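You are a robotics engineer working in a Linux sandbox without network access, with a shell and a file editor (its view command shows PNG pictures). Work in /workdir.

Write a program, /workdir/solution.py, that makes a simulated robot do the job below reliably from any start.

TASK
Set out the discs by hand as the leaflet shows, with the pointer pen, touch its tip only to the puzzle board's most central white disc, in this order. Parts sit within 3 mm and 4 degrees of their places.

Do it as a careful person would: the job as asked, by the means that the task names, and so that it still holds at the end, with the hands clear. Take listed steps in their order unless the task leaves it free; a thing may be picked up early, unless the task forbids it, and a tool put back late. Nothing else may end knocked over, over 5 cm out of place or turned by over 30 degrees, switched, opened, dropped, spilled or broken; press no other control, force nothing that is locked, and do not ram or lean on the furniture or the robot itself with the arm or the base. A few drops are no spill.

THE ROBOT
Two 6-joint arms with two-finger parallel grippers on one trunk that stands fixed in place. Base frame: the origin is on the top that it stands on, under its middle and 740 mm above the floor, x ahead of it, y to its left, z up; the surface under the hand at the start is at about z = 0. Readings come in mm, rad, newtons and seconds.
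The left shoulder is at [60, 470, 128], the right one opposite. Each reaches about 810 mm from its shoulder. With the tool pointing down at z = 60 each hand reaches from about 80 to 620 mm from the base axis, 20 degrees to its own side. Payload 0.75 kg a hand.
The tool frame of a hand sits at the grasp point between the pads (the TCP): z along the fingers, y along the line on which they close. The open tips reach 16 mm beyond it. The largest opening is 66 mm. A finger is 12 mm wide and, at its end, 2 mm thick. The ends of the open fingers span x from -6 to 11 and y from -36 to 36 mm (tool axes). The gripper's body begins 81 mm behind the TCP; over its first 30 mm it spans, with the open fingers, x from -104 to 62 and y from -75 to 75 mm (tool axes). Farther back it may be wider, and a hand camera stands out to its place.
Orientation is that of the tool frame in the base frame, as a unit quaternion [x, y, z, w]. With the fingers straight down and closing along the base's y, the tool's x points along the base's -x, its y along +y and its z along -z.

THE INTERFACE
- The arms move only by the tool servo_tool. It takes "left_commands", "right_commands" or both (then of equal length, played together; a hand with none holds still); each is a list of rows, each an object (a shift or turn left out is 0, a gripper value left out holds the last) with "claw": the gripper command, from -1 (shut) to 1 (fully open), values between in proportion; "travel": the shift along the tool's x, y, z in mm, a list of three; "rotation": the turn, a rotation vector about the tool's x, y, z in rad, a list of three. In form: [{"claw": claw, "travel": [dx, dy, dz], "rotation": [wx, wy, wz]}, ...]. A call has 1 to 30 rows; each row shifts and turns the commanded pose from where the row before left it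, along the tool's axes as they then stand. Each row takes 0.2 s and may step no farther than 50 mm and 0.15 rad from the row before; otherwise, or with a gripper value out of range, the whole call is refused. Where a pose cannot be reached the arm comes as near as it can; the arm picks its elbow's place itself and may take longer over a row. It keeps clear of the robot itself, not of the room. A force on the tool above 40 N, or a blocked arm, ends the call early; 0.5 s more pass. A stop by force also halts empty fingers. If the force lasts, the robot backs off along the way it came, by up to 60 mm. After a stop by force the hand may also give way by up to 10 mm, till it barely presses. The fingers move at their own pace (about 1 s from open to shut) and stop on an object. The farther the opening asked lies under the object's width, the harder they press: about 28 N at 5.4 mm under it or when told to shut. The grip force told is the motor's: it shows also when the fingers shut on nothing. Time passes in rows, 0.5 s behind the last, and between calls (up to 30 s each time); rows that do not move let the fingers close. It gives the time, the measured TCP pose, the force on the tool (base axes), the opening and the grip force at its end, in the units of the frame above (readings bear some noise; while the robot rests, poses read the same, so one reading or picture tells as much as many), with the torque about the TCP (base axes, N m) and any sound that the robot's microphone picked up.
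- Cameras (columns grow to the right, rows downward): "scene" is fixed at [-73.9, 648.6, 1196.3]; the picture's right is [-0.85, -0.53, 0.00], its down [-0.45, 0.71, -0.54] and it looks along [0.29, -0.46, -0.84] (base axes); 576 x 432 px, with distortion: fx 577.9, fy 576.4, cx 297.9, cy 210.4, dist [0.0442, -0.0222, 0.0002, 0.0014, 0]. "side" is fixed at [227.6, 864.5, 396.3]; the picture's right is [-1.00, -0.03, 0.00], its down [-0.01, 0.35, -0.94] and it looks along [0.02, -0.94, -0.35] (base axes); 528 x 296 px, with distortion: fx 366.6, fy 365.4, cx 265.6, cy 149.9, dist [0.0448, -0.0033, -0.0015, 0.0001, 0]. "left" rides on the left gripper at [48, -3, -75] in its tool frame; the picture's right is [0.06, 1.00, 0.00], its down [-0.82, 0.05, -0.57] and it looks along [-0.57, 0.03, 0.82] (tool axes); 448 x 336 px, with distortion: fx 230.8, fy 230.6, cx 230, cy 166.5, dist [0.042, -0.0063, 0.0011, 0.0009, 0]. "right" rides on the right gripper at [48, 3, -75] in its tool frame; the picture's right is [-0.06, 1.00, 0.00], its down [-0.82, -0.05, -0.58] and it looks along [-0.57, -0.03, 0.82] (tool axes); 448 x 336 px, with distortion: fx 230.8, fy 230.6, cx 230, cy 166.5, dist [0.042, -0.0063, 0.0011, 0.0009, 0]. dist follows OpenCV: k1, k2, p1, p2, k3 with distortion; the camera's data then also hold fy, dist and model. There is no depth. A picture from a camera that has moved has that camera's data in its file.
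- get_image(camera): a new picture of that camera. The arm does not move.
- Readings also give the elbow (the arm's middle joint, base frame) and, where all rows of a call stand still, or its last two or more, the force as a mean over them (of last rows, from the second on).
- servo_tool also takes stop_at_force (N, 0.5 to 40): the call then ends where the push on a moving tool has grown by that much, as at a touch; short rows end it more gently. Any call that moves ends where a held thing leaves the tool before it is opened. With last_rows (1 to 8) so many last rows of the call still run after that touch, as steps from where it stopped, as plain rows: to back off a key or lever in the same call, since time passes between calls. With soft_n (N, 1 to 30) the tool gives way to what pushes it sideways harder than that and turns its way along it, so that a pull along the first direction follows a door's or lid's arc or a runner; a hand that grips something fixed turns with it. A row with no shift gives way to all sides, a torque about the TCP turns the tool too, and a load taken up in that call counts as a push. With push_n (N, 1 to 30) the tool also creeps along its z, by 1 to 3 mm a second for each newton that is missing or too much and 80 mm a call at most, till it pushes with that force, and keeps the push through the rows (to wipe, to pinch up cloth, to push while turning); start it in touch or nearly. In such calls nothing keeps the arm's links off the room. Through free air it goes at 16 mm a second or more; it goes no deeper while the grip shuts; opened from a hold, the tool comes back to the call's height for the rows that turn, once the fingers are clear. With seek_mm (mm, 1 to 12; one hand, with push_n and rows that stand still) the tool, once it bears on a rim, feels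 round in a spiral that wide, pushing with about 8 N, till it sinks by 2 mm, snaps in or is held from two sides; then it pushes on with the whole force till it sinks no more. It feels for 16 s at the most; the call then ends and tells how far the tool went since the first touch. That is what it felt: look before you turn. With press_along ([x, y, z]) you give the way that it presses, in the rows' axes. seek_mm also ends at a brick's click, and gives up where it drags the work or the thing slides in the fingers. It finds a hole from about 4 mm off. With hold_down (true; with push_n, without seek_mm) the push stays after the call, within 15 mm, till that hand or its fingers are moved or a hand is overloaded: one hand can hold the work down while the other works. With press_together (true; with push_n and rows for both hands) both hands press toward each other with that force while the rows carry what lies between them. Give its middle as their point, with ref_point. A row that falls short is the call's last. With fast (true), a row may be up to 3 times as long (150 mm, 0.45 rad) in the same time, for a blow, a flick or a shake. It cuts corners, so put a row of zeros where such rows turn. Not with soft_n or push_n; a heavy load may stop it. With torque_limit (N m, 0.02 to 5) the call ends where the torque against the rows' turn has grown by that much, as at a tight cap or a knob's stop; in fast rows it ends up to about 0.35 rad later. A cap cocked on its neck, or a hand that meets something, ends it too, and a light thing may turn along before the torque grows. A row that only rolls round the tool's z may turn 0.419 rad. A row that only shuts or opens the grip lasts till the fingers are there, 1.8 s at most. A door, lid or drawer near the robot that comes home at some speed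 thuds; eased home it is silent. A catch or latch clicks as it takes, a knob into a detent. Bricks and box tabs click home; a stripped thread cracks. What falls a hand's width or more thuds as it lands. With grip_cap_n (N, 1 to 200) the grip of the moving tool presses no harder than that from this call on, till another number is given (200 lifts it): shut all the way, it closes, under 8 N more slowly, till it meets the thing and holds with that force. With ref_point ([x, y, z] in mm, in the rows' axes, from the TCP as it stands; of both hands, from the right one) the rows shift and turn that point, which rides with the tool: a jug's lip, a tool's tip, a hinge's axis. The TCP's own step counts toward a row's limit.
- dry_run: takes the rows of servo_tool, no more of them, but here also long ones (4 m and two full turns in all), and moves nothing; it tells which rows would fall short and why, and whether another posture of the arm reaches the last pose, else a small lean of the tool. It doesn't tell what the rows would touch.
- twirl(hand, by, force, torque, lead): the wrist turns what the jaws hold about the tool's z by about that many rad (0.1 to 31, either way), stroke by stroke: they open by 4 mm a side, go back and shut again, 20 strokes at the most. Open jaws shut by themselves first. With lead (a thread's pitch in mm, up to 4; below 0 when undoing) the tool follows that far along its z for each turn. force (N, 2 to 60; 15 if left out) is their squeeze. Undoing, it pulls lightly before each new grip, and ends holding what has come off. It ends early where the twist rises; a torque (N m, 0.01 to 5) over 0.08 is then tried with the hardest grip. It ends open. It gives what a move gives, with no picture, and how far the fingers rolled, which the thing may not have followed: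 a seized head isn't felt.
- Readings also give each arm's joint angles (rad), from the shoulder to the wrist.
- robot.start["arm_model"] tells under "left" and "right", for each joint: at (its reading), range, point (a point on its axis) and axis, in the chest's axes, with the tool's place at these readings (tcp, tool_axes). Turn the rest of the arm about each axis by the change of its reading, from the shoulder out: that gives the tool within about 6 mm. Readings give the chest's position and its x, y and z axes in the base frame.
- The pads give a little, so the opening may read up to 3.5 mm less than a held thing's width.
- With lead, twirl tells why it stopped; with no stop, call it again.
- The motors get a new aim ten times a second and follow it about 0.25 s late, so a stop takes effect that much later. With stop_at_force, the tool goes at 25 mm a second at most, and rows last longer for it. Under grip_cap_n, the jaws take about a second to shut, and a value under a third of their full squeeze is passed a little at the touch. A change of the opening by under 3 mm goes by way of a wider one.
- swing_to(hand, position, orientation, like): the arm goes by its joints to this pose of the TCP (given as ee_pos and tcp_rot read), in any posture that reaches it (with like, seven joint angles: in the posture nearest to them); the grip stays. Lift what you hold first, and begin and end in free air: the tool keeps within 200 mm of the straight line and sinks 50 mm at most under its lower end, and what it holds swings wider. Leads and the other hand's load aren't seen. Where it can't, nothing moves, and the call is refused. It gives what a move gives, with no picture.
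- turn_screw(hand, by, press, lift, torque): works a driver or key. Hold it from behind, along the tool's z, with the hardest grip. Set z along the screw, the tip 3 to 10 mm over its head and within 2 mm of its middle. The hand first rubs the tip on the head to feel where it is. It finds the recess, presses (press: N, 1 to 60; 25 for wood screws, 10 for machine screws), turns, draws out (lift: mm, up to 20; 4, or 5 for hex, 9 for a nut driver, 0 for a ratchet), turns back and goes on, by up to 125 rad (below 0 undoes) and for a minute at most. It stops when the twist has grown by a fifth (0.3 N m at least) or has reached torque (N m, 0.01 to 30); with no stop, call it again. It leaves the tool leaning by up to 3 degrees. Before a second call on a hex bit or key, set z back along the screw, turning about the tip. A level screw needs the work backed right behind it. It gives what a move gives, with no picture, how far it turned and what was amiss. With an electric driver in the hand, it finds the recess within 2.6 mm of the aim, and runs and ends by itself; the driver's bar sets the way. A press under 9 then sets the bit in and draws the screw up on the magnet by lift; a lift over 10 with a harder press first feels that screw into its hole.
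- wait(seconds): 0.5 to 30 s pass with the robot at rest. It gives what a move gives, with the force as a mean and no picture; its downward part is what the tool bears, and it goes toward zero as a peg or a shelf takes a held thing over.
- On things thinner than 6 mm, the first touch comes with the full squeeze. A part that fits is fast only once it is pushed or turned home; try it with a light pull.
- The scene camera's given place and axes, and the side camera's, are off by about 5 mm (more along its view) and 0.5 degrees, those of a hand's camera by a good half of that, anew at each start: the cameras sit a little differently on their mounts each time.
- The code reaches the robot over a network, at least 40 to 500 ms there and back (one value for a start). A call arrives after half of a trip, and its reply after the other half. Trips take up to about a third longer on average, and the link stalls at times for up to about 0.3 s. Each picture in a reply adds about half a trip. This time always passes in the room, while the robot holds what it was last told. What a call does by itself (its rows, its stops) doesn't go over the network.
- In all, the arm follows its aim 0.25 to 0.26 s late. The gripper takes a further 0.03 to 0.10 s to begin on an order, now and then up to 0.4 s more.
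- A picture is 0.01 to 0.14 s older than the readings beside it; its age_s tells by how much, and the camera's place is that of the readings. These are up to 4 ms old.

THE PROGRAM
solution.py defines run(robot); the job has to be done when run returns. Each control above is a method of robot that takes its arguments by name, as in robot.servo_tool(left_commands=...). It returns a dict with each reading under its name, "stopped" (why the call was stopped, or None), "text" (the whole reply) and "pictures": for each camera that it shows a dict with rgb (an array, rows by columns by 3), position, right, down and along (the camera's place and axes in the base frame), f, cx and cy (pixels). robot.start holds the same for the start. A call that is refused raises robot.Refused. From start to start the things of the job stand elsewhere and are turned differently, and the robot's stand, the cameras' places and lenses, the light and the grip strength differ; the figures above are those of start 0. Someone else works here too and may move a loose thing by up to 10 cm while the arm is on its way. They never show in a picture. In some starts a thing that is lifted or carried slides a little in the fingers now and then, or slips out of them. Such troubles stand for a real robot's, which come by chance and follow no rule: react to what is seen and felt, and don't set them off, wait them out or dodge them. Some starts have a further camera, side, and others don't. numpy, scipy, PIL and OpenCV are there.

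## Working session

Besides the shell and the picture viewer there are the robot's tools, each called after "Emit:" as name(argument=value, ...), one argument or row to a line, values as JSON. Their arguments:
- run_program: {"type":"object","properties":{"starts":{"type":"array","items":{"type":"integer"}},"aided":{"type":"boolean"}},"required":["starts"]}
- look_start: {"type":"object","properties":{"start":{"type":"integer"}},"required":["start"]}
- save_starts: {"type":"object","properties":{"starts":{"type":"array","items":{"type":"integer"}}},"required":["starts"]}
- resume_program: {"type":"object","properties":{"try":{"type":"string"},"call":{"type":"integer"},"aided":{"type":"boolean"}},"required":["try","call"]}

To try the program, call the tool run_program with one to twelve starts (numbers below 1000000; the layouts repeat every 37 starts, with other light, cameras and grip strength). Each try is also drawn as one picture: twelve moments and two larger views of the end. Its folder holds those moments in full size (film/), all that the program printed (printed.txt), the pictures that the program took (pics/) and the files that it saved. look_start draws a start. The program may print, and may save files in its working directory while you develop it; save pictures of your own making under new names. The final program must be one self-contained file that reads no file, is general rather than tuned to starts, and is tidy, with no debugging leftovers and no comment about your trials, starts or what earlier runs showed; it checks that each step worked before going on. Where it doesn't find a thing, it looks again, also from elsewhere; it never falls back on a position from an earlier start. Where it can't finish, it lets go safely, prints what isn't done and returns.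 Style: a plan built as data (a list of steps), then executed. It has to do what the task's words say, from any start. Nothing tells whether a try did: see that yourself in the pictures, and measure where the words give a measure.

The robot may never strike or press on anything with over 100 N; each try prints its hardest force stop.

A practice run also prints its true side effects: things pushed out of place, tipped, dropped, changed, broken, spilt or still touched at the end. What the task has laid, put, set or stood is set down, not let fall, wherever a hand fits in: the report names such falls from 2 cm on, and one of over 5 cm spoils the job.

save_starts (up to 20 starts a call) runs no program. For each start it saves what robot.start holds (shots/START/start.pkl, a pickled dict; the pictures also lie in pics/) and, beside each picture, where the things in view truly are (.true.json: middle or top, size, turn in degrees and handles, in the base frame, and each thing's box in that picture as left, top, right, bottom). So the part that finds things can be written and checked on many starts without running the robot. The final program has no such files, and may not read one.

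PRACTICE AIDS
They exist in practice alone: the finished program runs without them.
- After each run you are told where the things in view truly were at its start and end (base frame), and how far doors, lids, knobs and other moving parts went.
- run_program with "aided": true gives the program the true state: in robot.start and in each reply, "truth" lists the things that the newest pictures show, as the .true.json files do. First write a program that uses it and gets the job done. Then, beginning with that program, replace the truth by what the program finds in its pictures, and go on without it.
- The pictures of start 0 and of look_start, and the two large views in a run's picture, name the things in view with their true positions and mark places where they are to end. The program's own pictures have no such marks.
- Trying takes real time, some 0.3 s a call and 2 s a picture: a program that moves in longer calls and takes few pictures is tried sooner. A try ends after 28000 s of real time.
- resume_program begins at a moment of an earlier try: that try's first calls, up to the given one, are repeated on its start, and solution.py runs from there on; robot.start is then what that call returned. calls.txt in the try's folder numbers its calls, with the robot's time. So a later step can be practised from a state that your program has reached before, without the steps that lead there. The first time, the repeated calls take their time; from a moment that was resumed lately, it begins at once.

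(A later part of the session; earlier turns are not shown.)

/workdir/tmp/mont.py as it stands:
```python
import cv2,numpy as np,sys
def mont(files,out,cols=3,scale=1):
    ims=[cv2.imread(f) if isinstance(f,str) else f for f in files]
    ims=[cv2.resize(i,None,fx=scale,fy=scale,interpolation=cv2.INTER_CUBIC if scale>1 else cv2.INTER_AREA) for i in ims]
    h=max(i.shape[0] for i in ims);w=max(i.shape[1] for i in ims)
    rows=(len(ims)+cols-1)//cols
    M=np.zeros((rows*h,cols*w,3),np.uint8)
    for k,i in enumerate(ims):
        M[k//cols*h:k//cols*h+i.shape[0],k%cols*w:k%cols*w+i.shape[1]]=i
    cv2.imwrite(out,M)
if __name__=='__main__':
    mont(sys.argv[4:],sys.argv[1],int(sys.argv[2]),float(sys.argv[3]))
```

```bash
cd /workdir; ls runs/004_start0 runs/004_start0/pics | head -30; cut -c1-260 runs/004_start0/printed.txt | head -90; head -5 runs/004_start0/calls.txt
```

```text
runs/004_start0:
calls.txt
film
film.png
log.pkl
pics
printed.txt
solution.py

runs/004_start0/pics:
000_left.json
000_left.png
000_right.json
000_right.png
000_scene.json
000_scene.png
000_side.json
000_side.png
002_left.json
002_left.png
007_left.json
007_left.png
009_left.json
009_left.png
011_left.json
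011_left.png
014_left.json
014_left.png
016_left.json
016_left.png
['Refused', 'start']
 left [287.1   1.3 209. ] err [0.1 0.4 0.1] [ 0.2 -0.  -0. ] [1.119, 0.705, 0.0, 0.559, 0.0, 1.906, 1.11] [-2.7, 5.9, -3.7] None 0.8 [] 0.7
time_s: 0.8
left_ee_pos: [287.2, 1.7, 209.1]
left_tcp_rot: [0.004, 1.0, 0.012, -0.005]
left_ft_force: [-2.7, 5.9, -3.7]
left_mean force: [-2.79, 5.27, -2.78]
left_moment: [-0.05, 0.01, -0.03]
left_opening: 66.0
left_gripper_force: 0.0
left_joint angles: [1.119, 0.705, 0.0, 0.559, 0.0, 1.906, 1.11]
left_elbow: [165.0, 253.9, 318.0]
right_ee_pos: [362.8, -277.0, 238.6]
right_tcp_rot: [-0.002, 1.0, -0.005, -0.009]
right_ft_force: [-3.1, -1.1, -1.2]
right_mean force: [-1.55, -1.43, -1.09]
right_moment: [0.05, -0.06, -0.01]
right_opening: 66.0
right_gripper_force: 0.0
right_joint angles: [0.567, 0.012, 0.0, 1.522, 0.002, 1.628, 0.562]
right_elbow: [112.9, -435.9, 426.9]
left joints allow a turn about the tool's z of: [4.014, -1.92]
chest position: [-0.1, 0.0, 127.9]
chest axes: [[1.0, 0.0, 0.0], [0.0, 1.0, 0.0], [0.0, 0.0, 1.0]]
taken ['stopped', 'text', 'taken', 'truth', 'pictures']
 left [287.1   1.3 209. ] err [0.1 0.3 0.2] [ 0.2 -0.  -0. ] [1.119, 0.705, 0.0, 0.559, 0.0, 1.906, 1.11] [-2.8, 6.0, -1.9] None 2.0 [] 0.9
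 left [287.1   1.3 209. ] err [0.1 0.3 0.3] [ 0.2 -0.  -0. ] [1.119, 0.705, 0.0, 0.557, 0.0, 1.906, 1.11] [-2.9, 5.6, -2.1] None 2.9 [] 0.7
 left [330. 100. 150.] err [-0.8 -2.2 -2.3] [0.6 0.5 0.1] [0.944, 0.374, 0.0, 1.326, 0.002, 1.457, 0.944] [4.6, -6.0, 0.3] None 5.0 [] 1.6
 left [330. 100. 150.] err [-1.1 -1.5 -4.1] [ 0.   0.4 -0.2] [0.942, 0.365, 0.0, 1.346, 0.005, 1.438, 0.065] [2.1, -3.8, 0.7] None 7.9 [] 2.1
 left [330. 100.  60.] err [-1.  -1.2  8.1] [-1.  -0.3 -0.1] [0.941, 0.419, 0.0, 1.527, 0.007, 1.18, 0.063] [0.5, -0.1, 1.7] None 9.8 [] 1.4
 left [250. 200.  60.] err [ 2.  -0.9  1.5] [-0.2  0.2 -0.1] [0.951, 0.068, 0.0, 2.075, 0.007, 1.0, 0.072] [3.2, -3.8, -1.6] None 12.2 [] 1.8
 left [420. 200.  60.] err [-4.4 -0.7  1.6] [-0.5  0.5 -0.1] [0.646, 0.401, 0.0, 1.58, 0.012, 1.162, -0.234] [-4.1, 2.5, 0.3] None 14.7 [] 1.9
 left [330. 100.  60.] err [-3.9  2.9  5.7] [-0.4  0.3 -0.4] [0.941, 0.414, 0.0, 1.543, 0.009, 1.183, 0.058] [-2.2, 4.2, -0.4] None 17.1 [] 1.6
 left [330. 100.  60.] err [-2.2  1.6  3.5] [-0.2  0.3  0.2] [0.941, 0.424, 0.0, 1.536, 0.005, 1.182, -0.717] [-2.5, 3.9, 0.6] None 19.6 [] 2.1
 left [330. 100.  60.] err [-0.2  0.1  2.5] [-0.3 -0.1  0.6] [0.941, 0.431, 0.0, 1.529, 0.002, 1.178, -1.494] [0.7, -1.7, 0.0] None 22.1 [] 1.5
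 left [330. 100.  60.] err [-0.4 -0.8  2.3] [-0.5 -0.  -0.3] [0.941, 0.431, 0.0, 1.529, 0.005, 1.176, 0.059] [-1.3, 2.1, 0.9] None 25.9 [] 3.1
 left [330. 100.  60.] err [-0.5 -0.3  2.2] [-0.3  0.  -0.3] [0.941, 0.431, 0.0, 1.527, 0.005, 1.178, 1.63] [-0.9, 0.5, 1.1] None 29.6 [] 2.6
 left [330. 100.  60.] err [ 0.  -0.6  2.1] [-0.4 -0.2 -0.3] [0.941, 0.431, 0.0, 1.527, 0.003, 1.175, 2.854] [1.3, -1.0, 0.6] None 32.8 [] 1.9
 left [330. 100.  70.] err [-1.4 -0.5 -3. ] [ 0.4  0.6 -0. ] [0.894, 0.257, 0.0, 1.829, 0.173, 0.744, 2.704] [2.5, -4.8, -0.4] None 34.7 [] 1.7
 left [400.   0.  70.] err [0.3 4.4 2.8] [ 0.1  0.4 -0.1] [0.901, 0.62, 0.0, 1.211, 0.136, 0.988, 2.765] [-4.6, 5.4, -0.4] None 37.1 [] 1.3
 left [400.   0. 150.] err [  1.1   3.8 -15.4] [ 1.4  1.5 -0.1] [0.901, 0.604, 0.0, 1.023, 0.12, 1.216, 2.796] [0.8, -0.8, -2.1] None 39.0 [] 1.1
 left [400. 100. 150.] err [-1.  -3.9 -7.6] [ 0.1  0.9 -0.1] [0.831, 0.548, 0.0, 1.058, 0.01, 1.546, 1.351] [5.0, -6.6, 0.5] None 42.6 [] 1.8
 left [330. 100.  70.] err [ 0.   0.7 -2.6] [0.3 0.5 0.5] [0.951, 0.246, 0.0, 1.845, -0.04, 0.714, 0.112] [2.3, -4.8, -1.2] None 46.1 [] 2.0
 left [400.   0.  70.] err [ 0.7  3.9 -0.5] [0.1 0.3 0.5] [0.949, 0.613, 0.0, 1.234, -0.031, 0.951, 0.099] [-3.0, 6.3, 0.0] None 48.4 [] 1.7
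 left [330. 100.  60.] err [-0.4 -3.2 -5.9] [0.2 0.3 0.1] [0.944, 0.457, 0.0, 1.515, 0.003, 1.178, 0.072] [4.0, -4.9, -0.7] None 50.8 [] 1.4
small left [331. 100.  60.] err [-1.  -2.  -5.6] [0.3 0.5 0.1] [0.942, 0.456, 0.0, 1.515, 0.003, 1.182, 0.07] [2.3, -4.3, -1.8] None 51.9 [] 0.5
small left [332. 100.  60.] err [-1.5 -1.5 -5.5] [0.5 0.5 0.1] [0.941, 0.456, 0.0, 1.515, 0.003, 1.182, 0.066] [1.5, -3.0, -1.4] None 52.8 [] 0.6
small left [333. 100.  60.] err [-2.1 -0.6 -5.5] [0.5 0.6 0.1] [0.939, 0.456, 0.0, 1.515, 0.003, 1.183, 0.065] [0.5, -1.2, -2.0] None 53.7 [] 0.8
small left [334. 100.  60.] err [-2.7 -0.1 -5.3] [ 0.5  0.6 -0.1] [0.937, 0.456, 0.0, 1.515, 0.003, 1.185, 0.063] [0.2, -0.4, -1.8] None 54.6 [] 1.5
small left [335. 100.  60.] err [-3.6  0.5 -4.8] [ 0.7  0.6 -0.1] [0.935, 0.456, 0.0, 1.515, 0.003, 1.189, 0.063] [-1.9, 1.9, -2.9] None 55.5 [] 0.8
small left [334. 100.  60.] err [-2.5  0.4 -4.6] [ 0.5  0.6 -0.1] [0.935, 0.456, 0.0, 1.513, 0.003, 1.189, 0.063] [-0.9, 0.4, -1.6] None 56.4 [] 0.8
small left [333. 100.  60.] err [-0.9 -0.3 -4.4] [ 0.5  0.5 -0.1] [0.935, 0.456, 0.0, 1.513, 0.003, 1.185, 0.063] [1.4, -2.4, -0.6] None 57.3 [] 0.7
small left [332. 100.  60.] err [ 0.  -0.2 -4.3] [ 0.3  0.5 -0.1] [0.935, 0.454, 0.0, 1.515, 0.003, 1.183, 0.063] [3.6, -4.3, -1.3] None 58.2 [] 0.7
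small left [331. 100.  60.] err [ 0.7  0.2 -4.1] [ 0.3  0.5 -0.1] [0.935, 0.452, 0.0, 1.518, 0.003, 1.183, 0.063] [4.1, -4.8, -1.3] None 59.0 [] 0.7
small left [330. 100.  60.] err [ 1.4  0.6 -3.9] [ 0.3  0.5 -0.1] [0.935, 0.45, 0.0, 1.52, 0.003, 1.182, 0.063] [4.5, -4.0, -0.3] None 59.9 [] 1.2
small left [329. 100.  60.] err [ 2.3  0.6 -3.9] [ 0.3  0.5 -0.1] [0.935, 0.449, 0.0, 1.522, 0.003, 1.182, 0.063] [3.1, -4.5, -1.8] None 60.8 [] 0.7
small left [328. 100.  60.] err [ 1.7  0.3 -4.9] [0.3 0.5 0.1] [0.939, 0.449, 0.0, 1.525, 0.003, 1.178, 0.066] [3.6, -4.1, -0.6] None 61.7 [] 0.5
small left [327. 100.  60.] err [ 1.5  1.  -4.6] [0.3 0.5 0.1] [0.941, 0.443, 0.0, 1.532, 0.003, 1.176, 0.068] [4.2, -5.0, -1.7] None 62.6 [] 0.5
small left [327. 100.  61.] err [ 1.2  1.2 -5.6] [0.3 0.5 0.1] [0.941, 0.443, 0.0, 1.532, 0.003, 1.176, 0.068] [2.5, -3.4, -1.6] None 63.5 [] 0.5
small left [327. 100.  62.] err [ 0.9  1.5 -6. ] [0.5 0.5 0.1] [0.941, 0.442, 0.0, 1.532, 0.003, 1.18, 0.068] [2.8, -3.7, -1.7] None 64.4 [] 0.6
small left [327. 100.  63.] err [ 0.5  1.9 -6.9] [0.7 0.6 0.1] [0.941, 0.442, 0.0, 1.534, 0.003, 1.182, 0.068] [1.7, -2.4, -1.6] None 65.3 [] 1.3
small left [327. 100.  64.] err [-0.2  2.7 -7.6] [0.7 0.8 0.1] [0.941, 0.442, 0.0, 1.532, 0.003, 1.187, 0.068] [0.9, -0.9, -2.5] None 66.1 [] 0.5
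small left [327. 100.  65.] err [-0.6  3.2 -8.3] [0.9 0.9 0.1] [0.941, 0.44, 0.0, 1.532, 0.003, 1.19, 0.068] [0.6, 0.3, -2.7] None 67.0 [] 0.5
small left [327. 100.  66.] err [-0.3  3.  -8.5] [0.8 0.9 0.1] [0.941, 0.44, 0.0, 1.532, 0.003, 1.19, 0.068] [1.0, -0.9, -1.9] None 67.9 [] 0.5
small left [327. 100.  65.] err [-0.4  2.9 -7.3] [0.7 0.8 0.1] [0.941, 0.438, 0.0, 1.532, 0.003, 1.192, 0.068] [1.3, -1.4, -1.9] None 68.8 [] 0.5
small left [327. 100.  64.] err [-0.3  2.7 -6. ] [0.7 0.8 0.1] [0.941, 0.438, 0.0, 1.532, 0.003, 1.192, 0.068] [0.9, -1.3, -1.6] None 69.7 [] 0.5
small left [327. 100.  63.] err [-0.3  2.3 -4.6] [0.7 0.7 0.1] [0.941, 0.438, 0.0, 1.531, 0.003, 1.19, 0.068] [1.5, -0.1, -2.5] None 70.6 [] 1.3
small left [327. 100.  62.] err [-0.1  1.9 -3.4] [0.6 0.7 0.1] [0.942, 0.438, 0.0, 1.531, 0.003, 1.189, 0.068] [0.9, 0.1, -1.4] None 71.5 [] 0.6
small left [327. 100.  61.] err [ 0.6  1.4 -2.5] [0.4 0.4 0.1] [0.942, 0.438, 0.0, 1.531, 0.003, 1.185, 0.068] [2.1, -1.3, -1.1] None 72.3 [] 0.5
small left [327. 100.  60.] err [ 0.7  0.6 -1.3] [0.2 0.4 0.1] [0.942, 0.438, 0.0, 1.531, 0.003, 1.18, 0.068] [0.2, -0.8, -0.5] None 73.2 [] 0.5
small left [327. 100.  59.] err [ 1.2  0.  -0.4] [-0.   0.3  0.1] [0.942, 0.438, 0.0, 1.531, 0.003, 1.176, 0.068] [0.2, -0.6, 0.8] None 74.1 [] 0.6
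small left [327. 100.  58.] err [ 1.4 -0.4  0.6] [-0.1  0.2  0.1] [0.942, 0.438, 0.0, 1.531, 0.003, 1.175, 0.068] [0.6, -0.9, -0.3] None 75.0 [] 0.5
 left [327. 100.  58.] err [ 1.4 -0.5  0.5] [-0.1  0.2  0.1] [0.942, 0.438, 0.0, 1.531, 0.003, 1.175, 0.07] [0.4, -1.0, 0.8] None 77.2 [] 1.9
50.1
 left [327. 100.  58.] err [ 1.3 -0.8  0.6] [-0.2  0.1  0.1] [0.942, 0.436, 0.0, 1.532, 0.003, 1.171, 0.07] [1.8, -0.9, -0.1] None 79.6 [] 1.3
33.0
 left [327. 100.  58.] err [ 1.3 -1.1  0.4] [-0.3 -0.   0.1] [0.942, 0.436, 0.0, 1.532, 0.003, 1.168, 0.07] [2.9, -2.6, 0.0] None 81.9 [] 1.5
17.0
 left [327. 100.  58.] err [ 0.7 -0.4  0.1] [-0.2  0.2  0.1] [0.942, 0.436, 0.0, 1.534, 0.003, 1.171, 0.07] [1.0, -0.5, 0.6] None 84.3 [] 1.5
0.0
 left [327. 100.  58.] err [ 0.8 -0.6  0.1] [-0.2  0.1  0.1] [0.944, 0.436, 0.0, 1.534, 0.003, 1.169, 0.07] [0.5, -0.4, 0.5] None 87.3 [] 1.9
65.7
 left [330. 400. 200.] err [-2.9 -1.5 -3.6] [-0.9  0.9  0.1] [0.248, -0.258, 0.0, 1.953, 0.019, 1.457, 0.246] [0.8, -0.6, -0.5] None 90.6 [] 2.8
 right [ 336. -285.  200.] err [ 2.6 -1.1 -1.8] [-0.1  0.1 -0. ] [0.583, -0.077, 0.0, 1.761, 0.0, 1.461, 0.581] [3.5, 1.9, 0.9] None 92.7 [] 1.2
 right [ 336. -285.  175.] err [ 2.4 -1.   4. ] [ 0.2 -0.5  0. ] [0.583, -0.077, 0.0, 1.826, 0.0, 1.382, 0.581] [1.7, -0.1, 1.0] None 94.2 [] 1.0
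 right [ 290. -285.  200.] err [ 2.5  0.9 -0.7] [ 0.1 -0.1  0.1] [0.674, -0.199, 0.0, 1.887, 0.0, 1.452, 0.672] [2.8, 1.4, 0.6] None 96.0 [] 0.9
 right [ 336. -285.  200.] err [-3.2  1.  -0.2] [-0.   0.  -0.2] [0.599, -0.091, 0.0, 1.77, 0.0, 1.463, -0.97] [-3.6, -1.3, -0.4] None 99.7 [] 2.5
 right [ 336. -285.  200.] err [-1.2  0.5 -0.3] [-0.  -0.   0.1] [0.593, -0.087, 0.0, 1.768, 0.0, 1.461, -2.375] [-1.7, 0.9, -0.6] None 103.1 [] 2.3
{'stopped': None, 'text': 'right hand would fall short: row 1 (row 1: the arm is stretched; short by 250.0 mm and 0.0 rad; no clear posture reaches the last pose from here)', 'right hand would fall short': 'row 1 (row 1: the arm is stretched; short by 250.0 mm
1 0.8 s servo_tool
2 1.0 s get_image
3 2.0 s servo_tool
4 2.9 s servo_tool
5 5.0 s servo_tool
```

```bash
cd /workdir; python3 -c "
import cv2,sys,pickle
sys.path.insert(0,'tmp')
from mont import mont
L=pickle.load(open('runs/004_start0/log.pkl','rb'))
print(len(L))
mont([L[i][2]['pictures'][L[i][0]]['rgb'][...,::-1].copy() for i in (3,11,13,17,19,20,22,26,27,28,29,30)],'tmp/m.png',4,1)
"
```

```text
31
```

View /workdir/tmp/m.png

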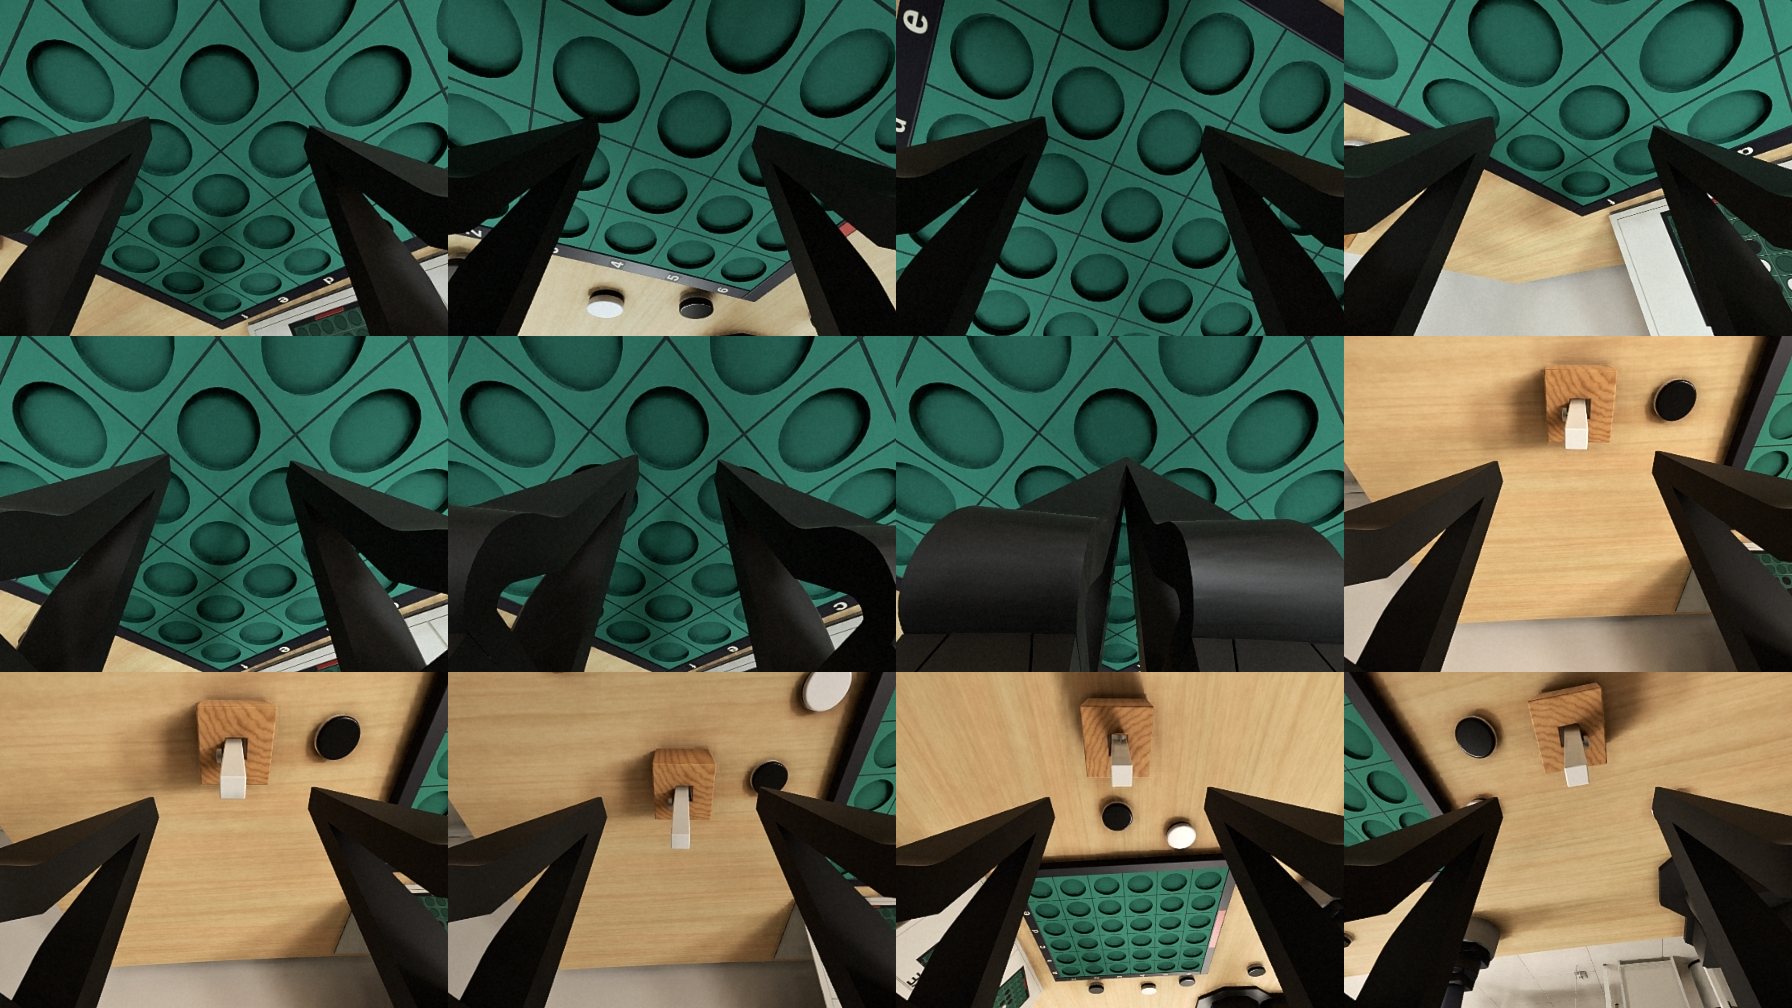

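```bash
cd /workdir; cat > tmp/base.py <<'E'
import numpy as np, cv2, pickle, json, glob
from scipy.spatial.transform import Rotation as Rot
from scipy.optimize import least_squares
from scipy import ndimage as ndi
np.set_printoptions(precision=2,suppress=True,linewidth=200)
def pose(R=np.eye(3),p=(0,0,0)):
    T=np.eye(4);T[:3,:3]=R;T[:3,3]=p;return T
def twist(v): return pose(Rot.from_rotvec(v[3:]).as_matrix(),v[:3])
def untwist(T): return np.r_[T[:3,3],Rot.from_matrix(T[:3,:3]).as_rotvec()]
inv=np.linalg.inv
def app(T,P): return np.asarray(P,float)@T[:3,:3].T+T[:3,3]
def rz(a): return Rot.from_euler('z',a).as_matrix()
def campose(p): return pose(Rot.from_matrix(np.array([p['right'],p['down'],p['along']]).T).as_matrix(),p['position'])
def proj(p,c):
    z=np.maximum(c[...,2],1)
    x=np.clip(c[...,0]/z,-1.6,1.6);y=np.clip(c[...,1]/z,-1.6,1.6);k1,k2,p1,p2,k3=p['dist'];r=x*x+y*y
    g=1+k1*r+k2*r*r
    return np.stack([p['f']*(x*g+2*p1*x*y+p2*(r+2*x*x))+p['cx'],p['fy']*(y*g+p1*(r+2*y*y)+2*p2*x*y)+p['cy']],-1)
def samp(im,q):
    q=q.astype(np.float32);return cv2.remap(im,q[...,0],q[...,1],cv2.INTER_LINEAR)
def truth(s):
    T={}
    for f in glob.glob(f'shots/{s}/pics/*.true.json'):
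        for t in json.load(open(f))['things']: T[(t['name'],tuple(t['centre']))]=t
    return list(T.values())
def dg(v): return np.r_[v[:3],np.degrees(v[3:])]
E
cat > tmp/r1.py <<'E'
from base import *
from mont import mont
L=pickle.load(open('runs/004_start0/log.pkl','rb'))
B=pose(rz(-np.pi/2),(345,80,18))
U,V=np.meshgrid(np.arange(-220,220,.8),-np.arange(-220,220,.8))
P=np.stack([U,V,0*U],-1)
ims=[]
for i in (0,1,3,11,14,24):
    p=L[i][2]['pictures'][L[i][0]]
    im=samp(p['rgb'][...,::-1].copy(),proj(p,app(inv(campose(p))@B,P)))
    for k in list(range(-165,166,55))+[-180,180]:
        for j in list(range(-165,166,55)): 
            cv2.circle(im,(int((k+220)/.8),int((j+220)/.8)),2,(0,0,255),-1);cv2.circle(im,(int((j+220)/.8),int((k+220)/.8)),2,(0,0,255),-1)
    ims.append(im)
mont(ims,'tmp/m.png',3)
E
python3 tmp/r1.py
```

```text
(no output)
```

View /workdir/tmp/m.png

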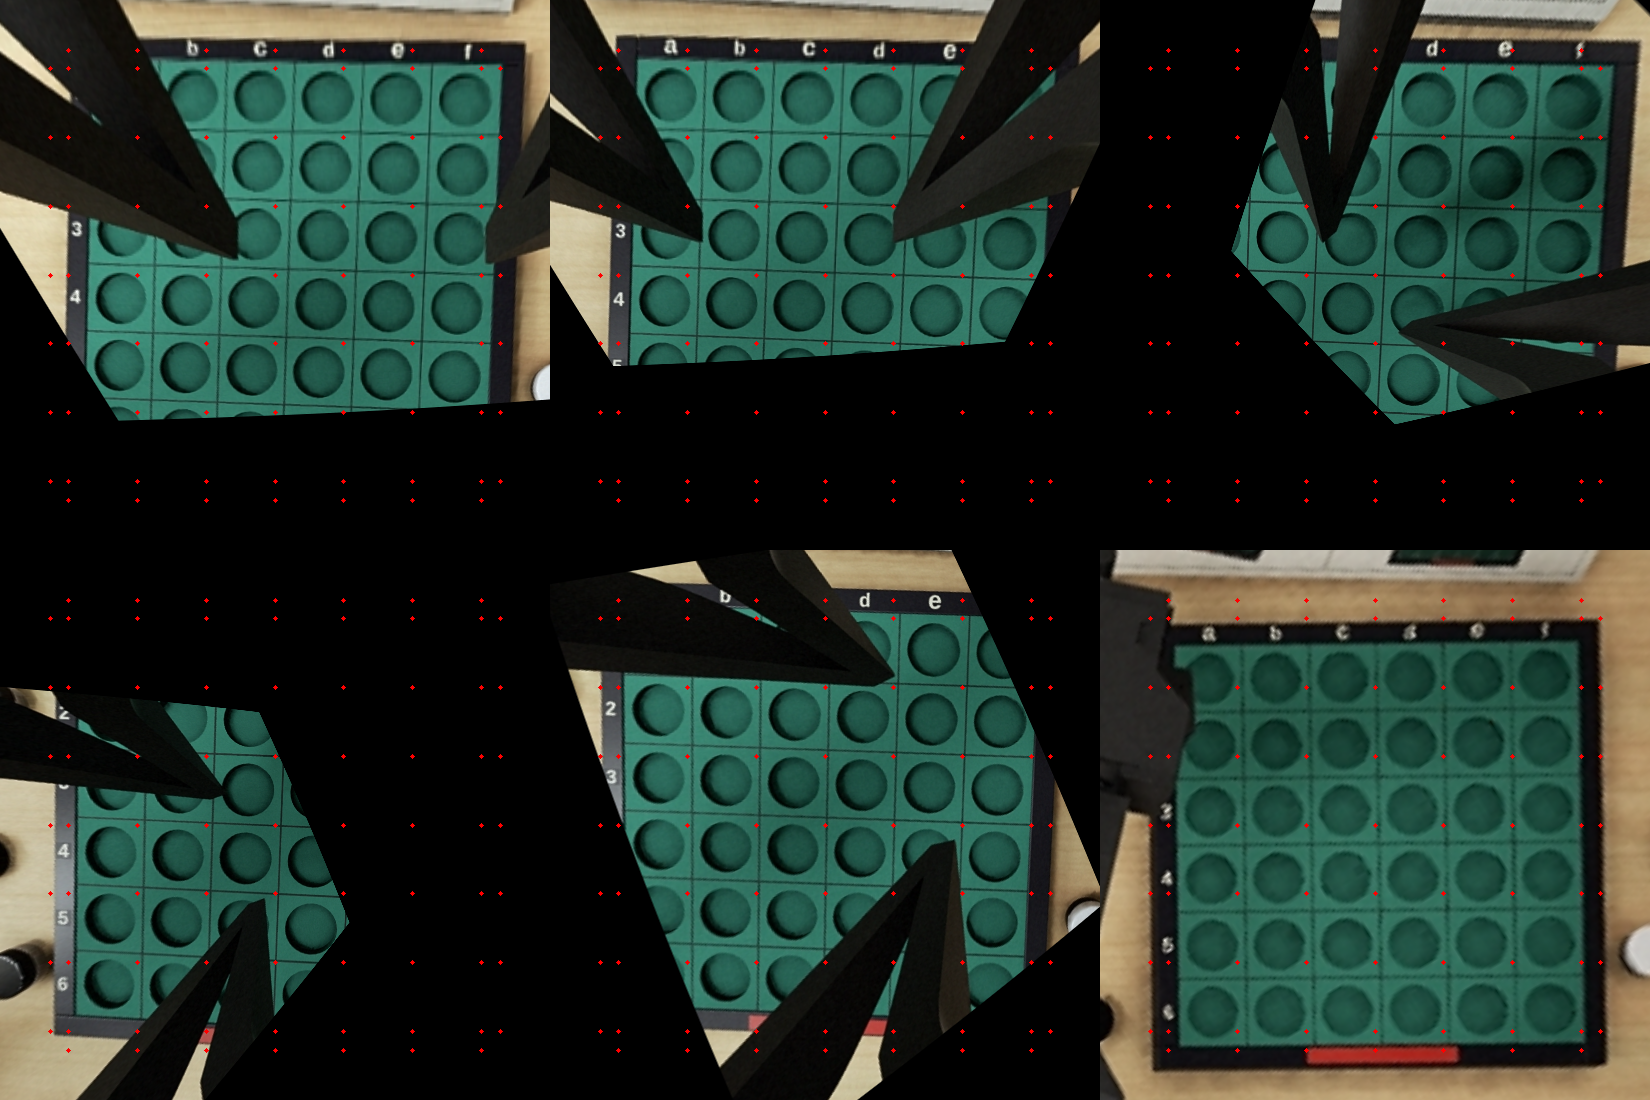

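```bash
cd /workdir; cat > solution.py <<'E'
import numpy as np, pickle, time
from scipy.spatial.transform import Rotation as Rot
LOG=[]
def run(robot):
    st=robot.start
    cmd={h:[np.array(st[h+'_ee_pos']),Rot.from_quat(st[h+'_tcp_rot'])] for h in('left','right')}
    B=np.array([t for t in st['truth'] if t['name']=='puzzle board'][0]['centre']);B[2]=0
    def ori(az,tilt=0,roll=0):
        return Rot.from_euler('z',az,degrees=True)*Rot.from_euler('y',180-tilt,degrees=True)*Rot.from_euler('z',-roll,degrees=True)
    MOV=[]
    def go(h,p,R,claw=None,hold=0,step=30,tag=''):
        p0,R0=cmd[h];p=np.array(p,float);w=(R0.inv()*R).as_rotvec()
        n=int(max(1,np.ceil(np.linalg.norm(p-p0)/step),np.ceil(np.linalg.norm(w)/.14)))
        rows=[]
        for i in range(n):
            Ri=R0*Rot.from_rotvec(w*i/n)
            r={'travel':Ri.inv().apply((p-p0)/n).tolist(),'rotation':(w/n).tolist()}
            if claw is not None:r['claw']=claw
            rows.append(r)
        rows+=[{}]*hold
        r=robot.servo_tool(**{h+'_commands':rows})
        cmd[h]=[p,R];MOV.append((h,p,R.as_matrix(),r))
        if r['stopped']:print(r['text'])
        return r
    def pic(c,r):
        g=robot.get_image(camera=c);LOG.append((c,r,g));return g
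    rng=np.random.default_rng(1)
    for h,s in(('left',1),('right',-1)):
        go(h,(330,s*430,280),ori(0))
    r=go('left',*cmd['left']);pic('scene',r);pic('side',r)
    for h,s in(('left',1),('right',-1)):
        S=np.array([60,s*470,0])
        def at(p,tilt=0,roll=0,**k):
            d=p-S;r=go(h,p,ori(np.degrees(np.arctan2(d[1],d[0])),tilt,roll),hold=1,**k);pic(h,r)
        u=(B-S)/np.linalg.norm(B-S);v=np.array([-u[1],u[0],0]);D=np.linalg.norm(B-S);z=np.array([0,0,1.])
        at(S+u*380+z*280)
        at(S+u*440+z*230,-15)
        at(S+u*440+z*230,-15,claw=-1)
        at(S+u*440+z*230,-15,claw=-1)
        at(S+u*440+z*200,0,40,claw=1)
        for roll in (0,-45,-90,-130,-165,-165,-165,-90,0,45,90,130,165,165):
            tilt=rng.uniform(0,25) if abs(roll)>150 else 0
            rr=min(D+rng.uniform(-100,40),560+200*np.sin(np.radians(tilt)))
            at(S+u*rr+v*rng.uniform(-60,40)*s+z*rng.uniform(70,130),tilt,roll)
        for c in(.5,.2,0,-.5,-1,1):
            r=go(h,*cmd[h],claw=c,hold=3);pic(h,r)
        at(S+u*440+z*230,0,60)
        go(h,(330,s*430,280),ori(0))
    pickle.dump((st,LOG,MOV),open('log.pkl','wb'))
E
```

```text
(no output)
```

Emit:
run_program(
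  starts=[0,6,32,7],
  aided=true,
)

```text
start 0: the program ran to its end; ended at 133 s after 111 calls; force stops 0; side effects: none; picture: runs/005_start0/film.png
truly, at the start (base frame, mm): puzzle board middle [345.0, 80.0, 9.0], turned -90.0 degrees; puzzle disc middle [258.0, -141.0, 7.0], turned -87.0 degrees; puzzle disc middle [206.0, 313.0, 7.0], turned -112.0 degrees; puzzle disc middle [302.0, 349.0, 7.0], turned -98.0 degrees; puzzle disc middle [212.0, -381.0, 7.0], turned -52.0 degrees; puzzle disc middle [437.0, 331.0, 7.0], turned 118.0 degrees; puzzle disc middle [346.0, -178.0, 7.0], turned -39.0 degrees; puzzle disc middle [46.0, 270.0, 7.0], turned 135.0 degrees; pointer pen middle [336.0, -285.0, 76.0], turned -93.0 degrees; pen block middle [338.0, -280.0, 29.0], turned -93.0 degrees; leaflet middle [664.0, 116.0, 133.0], turned -92.0 degrees
truly, at the end (base frame, mm): puzzle board middle [345.0, 80.0, 9.0], turned -90.0 degrees; puzzle disc middle [258.0, -141.0, 7.0], turned -87.0 degrees; puzzle disc middle [206.0, 313.0, 7.0], turned -112.0 degrees; puzzle disc middle [302.0, 349.0, 7.0], turned -98.0 degrees; puzzle disc middle [212.0, -381.0, 7.0], turned -52.0 degrees; puzzle disc middle [437.0, 331.0, 7.0], turned 118.0 degrees; puzzle disc middle [346.0, -178.0, 7.0], turned -39.0 degrees; puzzle disc middle [46.0, 270.0, 7.0], turned 135.0 degrees; pointer pen middle [336.0, -285.0, 76.0], turned -93.0 degrees; pen block middle [338.0, -280.0, 29.0], turned -93.0 degrees

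start 6: the program ran to its end; ended at 149 s after 111 calls; force stops 0; side effects: none; picture: runs/005_start6/film.png
truly, at the start (base frame, mm): puzzle board middle [343.0, 70.0, 9.0], turned -88.0 degrees; puzzle disc middle [178.0, -183.0, 7.0], turned -87.0 degrees; puzzle disc middle [104.0, 181.0, 7.0], turned -61.0 degrees; puzzle disc middle [401.0, 416.0, 7.0], turned -109.0 degrees; puzzle disc middle [28.0, -115.0, 7.0], turned -92.0 degrees; puzzle disc middle [384.0, 311.0, 7.0], turned 153.0 degrees; puzzle disc middle [274.0, -174.0, 7.0], turned -139.0 degrees; puzzle disc middle [260.0, 339.0, 7.0], turned -45.0 degrees; pointer pen middle [380.0, -266.0, 76.0], turned -116.0 degrees; pen block middle [384.0, -262.0, 29.0], turned -116.0 degrees; leaflet middle [651.0, 35.0, 133.0], turned -88.0 degrees
truly, at the end (base frame, mm): puzzle board middle [343.0, 70.0, 9.0], turned -88.0 degrees; puzzle disc middle [178.0, -183.0, 7.0], turned -87.0 degrees; puzzle disc middle [104.0, 181.0, 7.0], turned -61.0 degrees; puzzle disc middle [401.0, 416.0, 7.0], turned -109.0 degrees; puzzle disc middle [28.0, -115.0, 7.0], turned -92.0 degrees; puzzle disc middle [384.0, 311.0, 7.0], turned 153.0 degrees; puzzle disc middle [274.0, -174.0, 7.0], turned -139.0 degrees; puzzle disc middle [260.0, 339.0, 7.0], turned -45.0 degrees; pointer pen middle [380.0, -266.0, 76.0], turned -116.0 degrees; pen block middle [384.0, -262.0, 29.0], turned -116.0 degrees

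start 32: the program ran to its end; ended at 157 s after 111 calls; force stops 0; side effects: none; picture: runs/005_start32/film.png
truly, at the start (base frame, mm): puzzle board middle [284.0, 43.0, 9.0], turned 4.0 degrees; puzzle disc middle [266.0, -283.0, 7.0], turned -116.0 degrees; puzzle disc middle [216.0, 289.0, 7.0], turned -137.0 degrees; puzzle disc middle [215.0, 363.0, 7.0], turned -67.0 degrees; puzzle disc middle [193.0, -272.0, 7.0], turned 77.0 degrees; puzzle disc middle [374.0, 303.0, 7.0], turned 0.0 degrees; puzzle disc middle [412.0, -218.0, 7.0], turned -108.0 degrees; puzzle disc middle [118.0, 328.0, 7.0], turned -83.0 degrees; pointer pen middle [392.0, -361.0, 76.0], turned -96.0 degrees; pen block middle [394.0, -356.0, 29.0], turned -96.0 degrees; leaflet middle [606.0, -40.0, 133.0], turned -94.0 degrees
truly, at the end (base frame, mm): puzzle board middle [284.0, 43.0, 9.0], turned 4.0 degrees; puzzle disc middle [266.0, -283.0, 7.0], turned -116.0 degrees; puzzle disc middle [216.0, 289.0, 7.0], turned -137.0 degrees; puzzle disc middle [215.0, 363.0, 7.0], turned -67.0 degrees; puzzle disc middle [193.0, -272.0, 7.0], turned 77.0 degrees; puzzle disc middle [374.0, 303.0, 7.0], turned 0.0 degrees; puzzle disc middle [412.0, -218.0, 7.0], turned -108.0 degrees; puzzle disc middle [118.0, 328.0, 7.0], turned -83.0 degrees; pointer pen middle [392.0, -361.0, 76.0], turned -96.0 degrees; pen block middle [394.0, -356.0, 29.0], turned -96.0 degrees

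start 7: the program ran to its end; ended at 163 s after 111 calls; force stops 0; side effects: none; picture: runs/005_start7/film.png
truly, at the start (base frame, mm): puzzle board middle [408.0, 33.0, 9.0], turned -90.0 degrees; puzzle disc middle [157.0, -148.0, 7.0], turned -111.0 degrees; puzzle disc middle [164.0, 306.0, 7.0], turned 172.0 degrees; puzzle disc middle [312.0, 253.0, 7.0], turned -97.0 degrees; puzzle disc middle [361.0, -315.0, 7.0], turned 125.0 degrees; puzzle disc middle [476.0, 304.0, 7.0], turned -105.0 degrees; puzzle disc middle [300.0, -198.0, 7.0], turned 61.0 degrees; puzzle disc middle [252.0, 271.0, 7.0], turned 174.0 degrees; pointer pen middle [459.0, -287.0, 76.0], turned -104.0 degrees; pen block middle [462.0, -282.0, 29.0], turned -104.0 degrees; leaflet middle [713.0, 4.0, 133.0], turned -89.0 degrees
truly, at the end (base frame, mm): puzzle board middle [408.0, 33.0, 9.0], turned -90.0 degrees; puzzle disc middle [157.0, -148.0, 7.0], turned -111.0 degrees; puzzle disc middle [164.0, 306.0, 7.0], turned 172.0 degrees; puzzle disc middle [312.0, 253.0, 7.0], turned -97.0 degrees; puzzle disc middle [361.0, -315.0, 7.0], turned 125.0 degrees; puzzle disc middle [476.0, 304.0, 7.0], turned -105.0 degrees; puzzle disc middle [300.0, -198.0, 7.0], turned 61.0 degrees; puzzle disc middle [252.0, 271.0, 7.0], turned 174.0 degrees; pointer pen middle [459.0, -287.0, 76.0], turned -104.0 degrees; pen block middle [462.0, -282.0, 29.0], turned -104.0 degrees
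```

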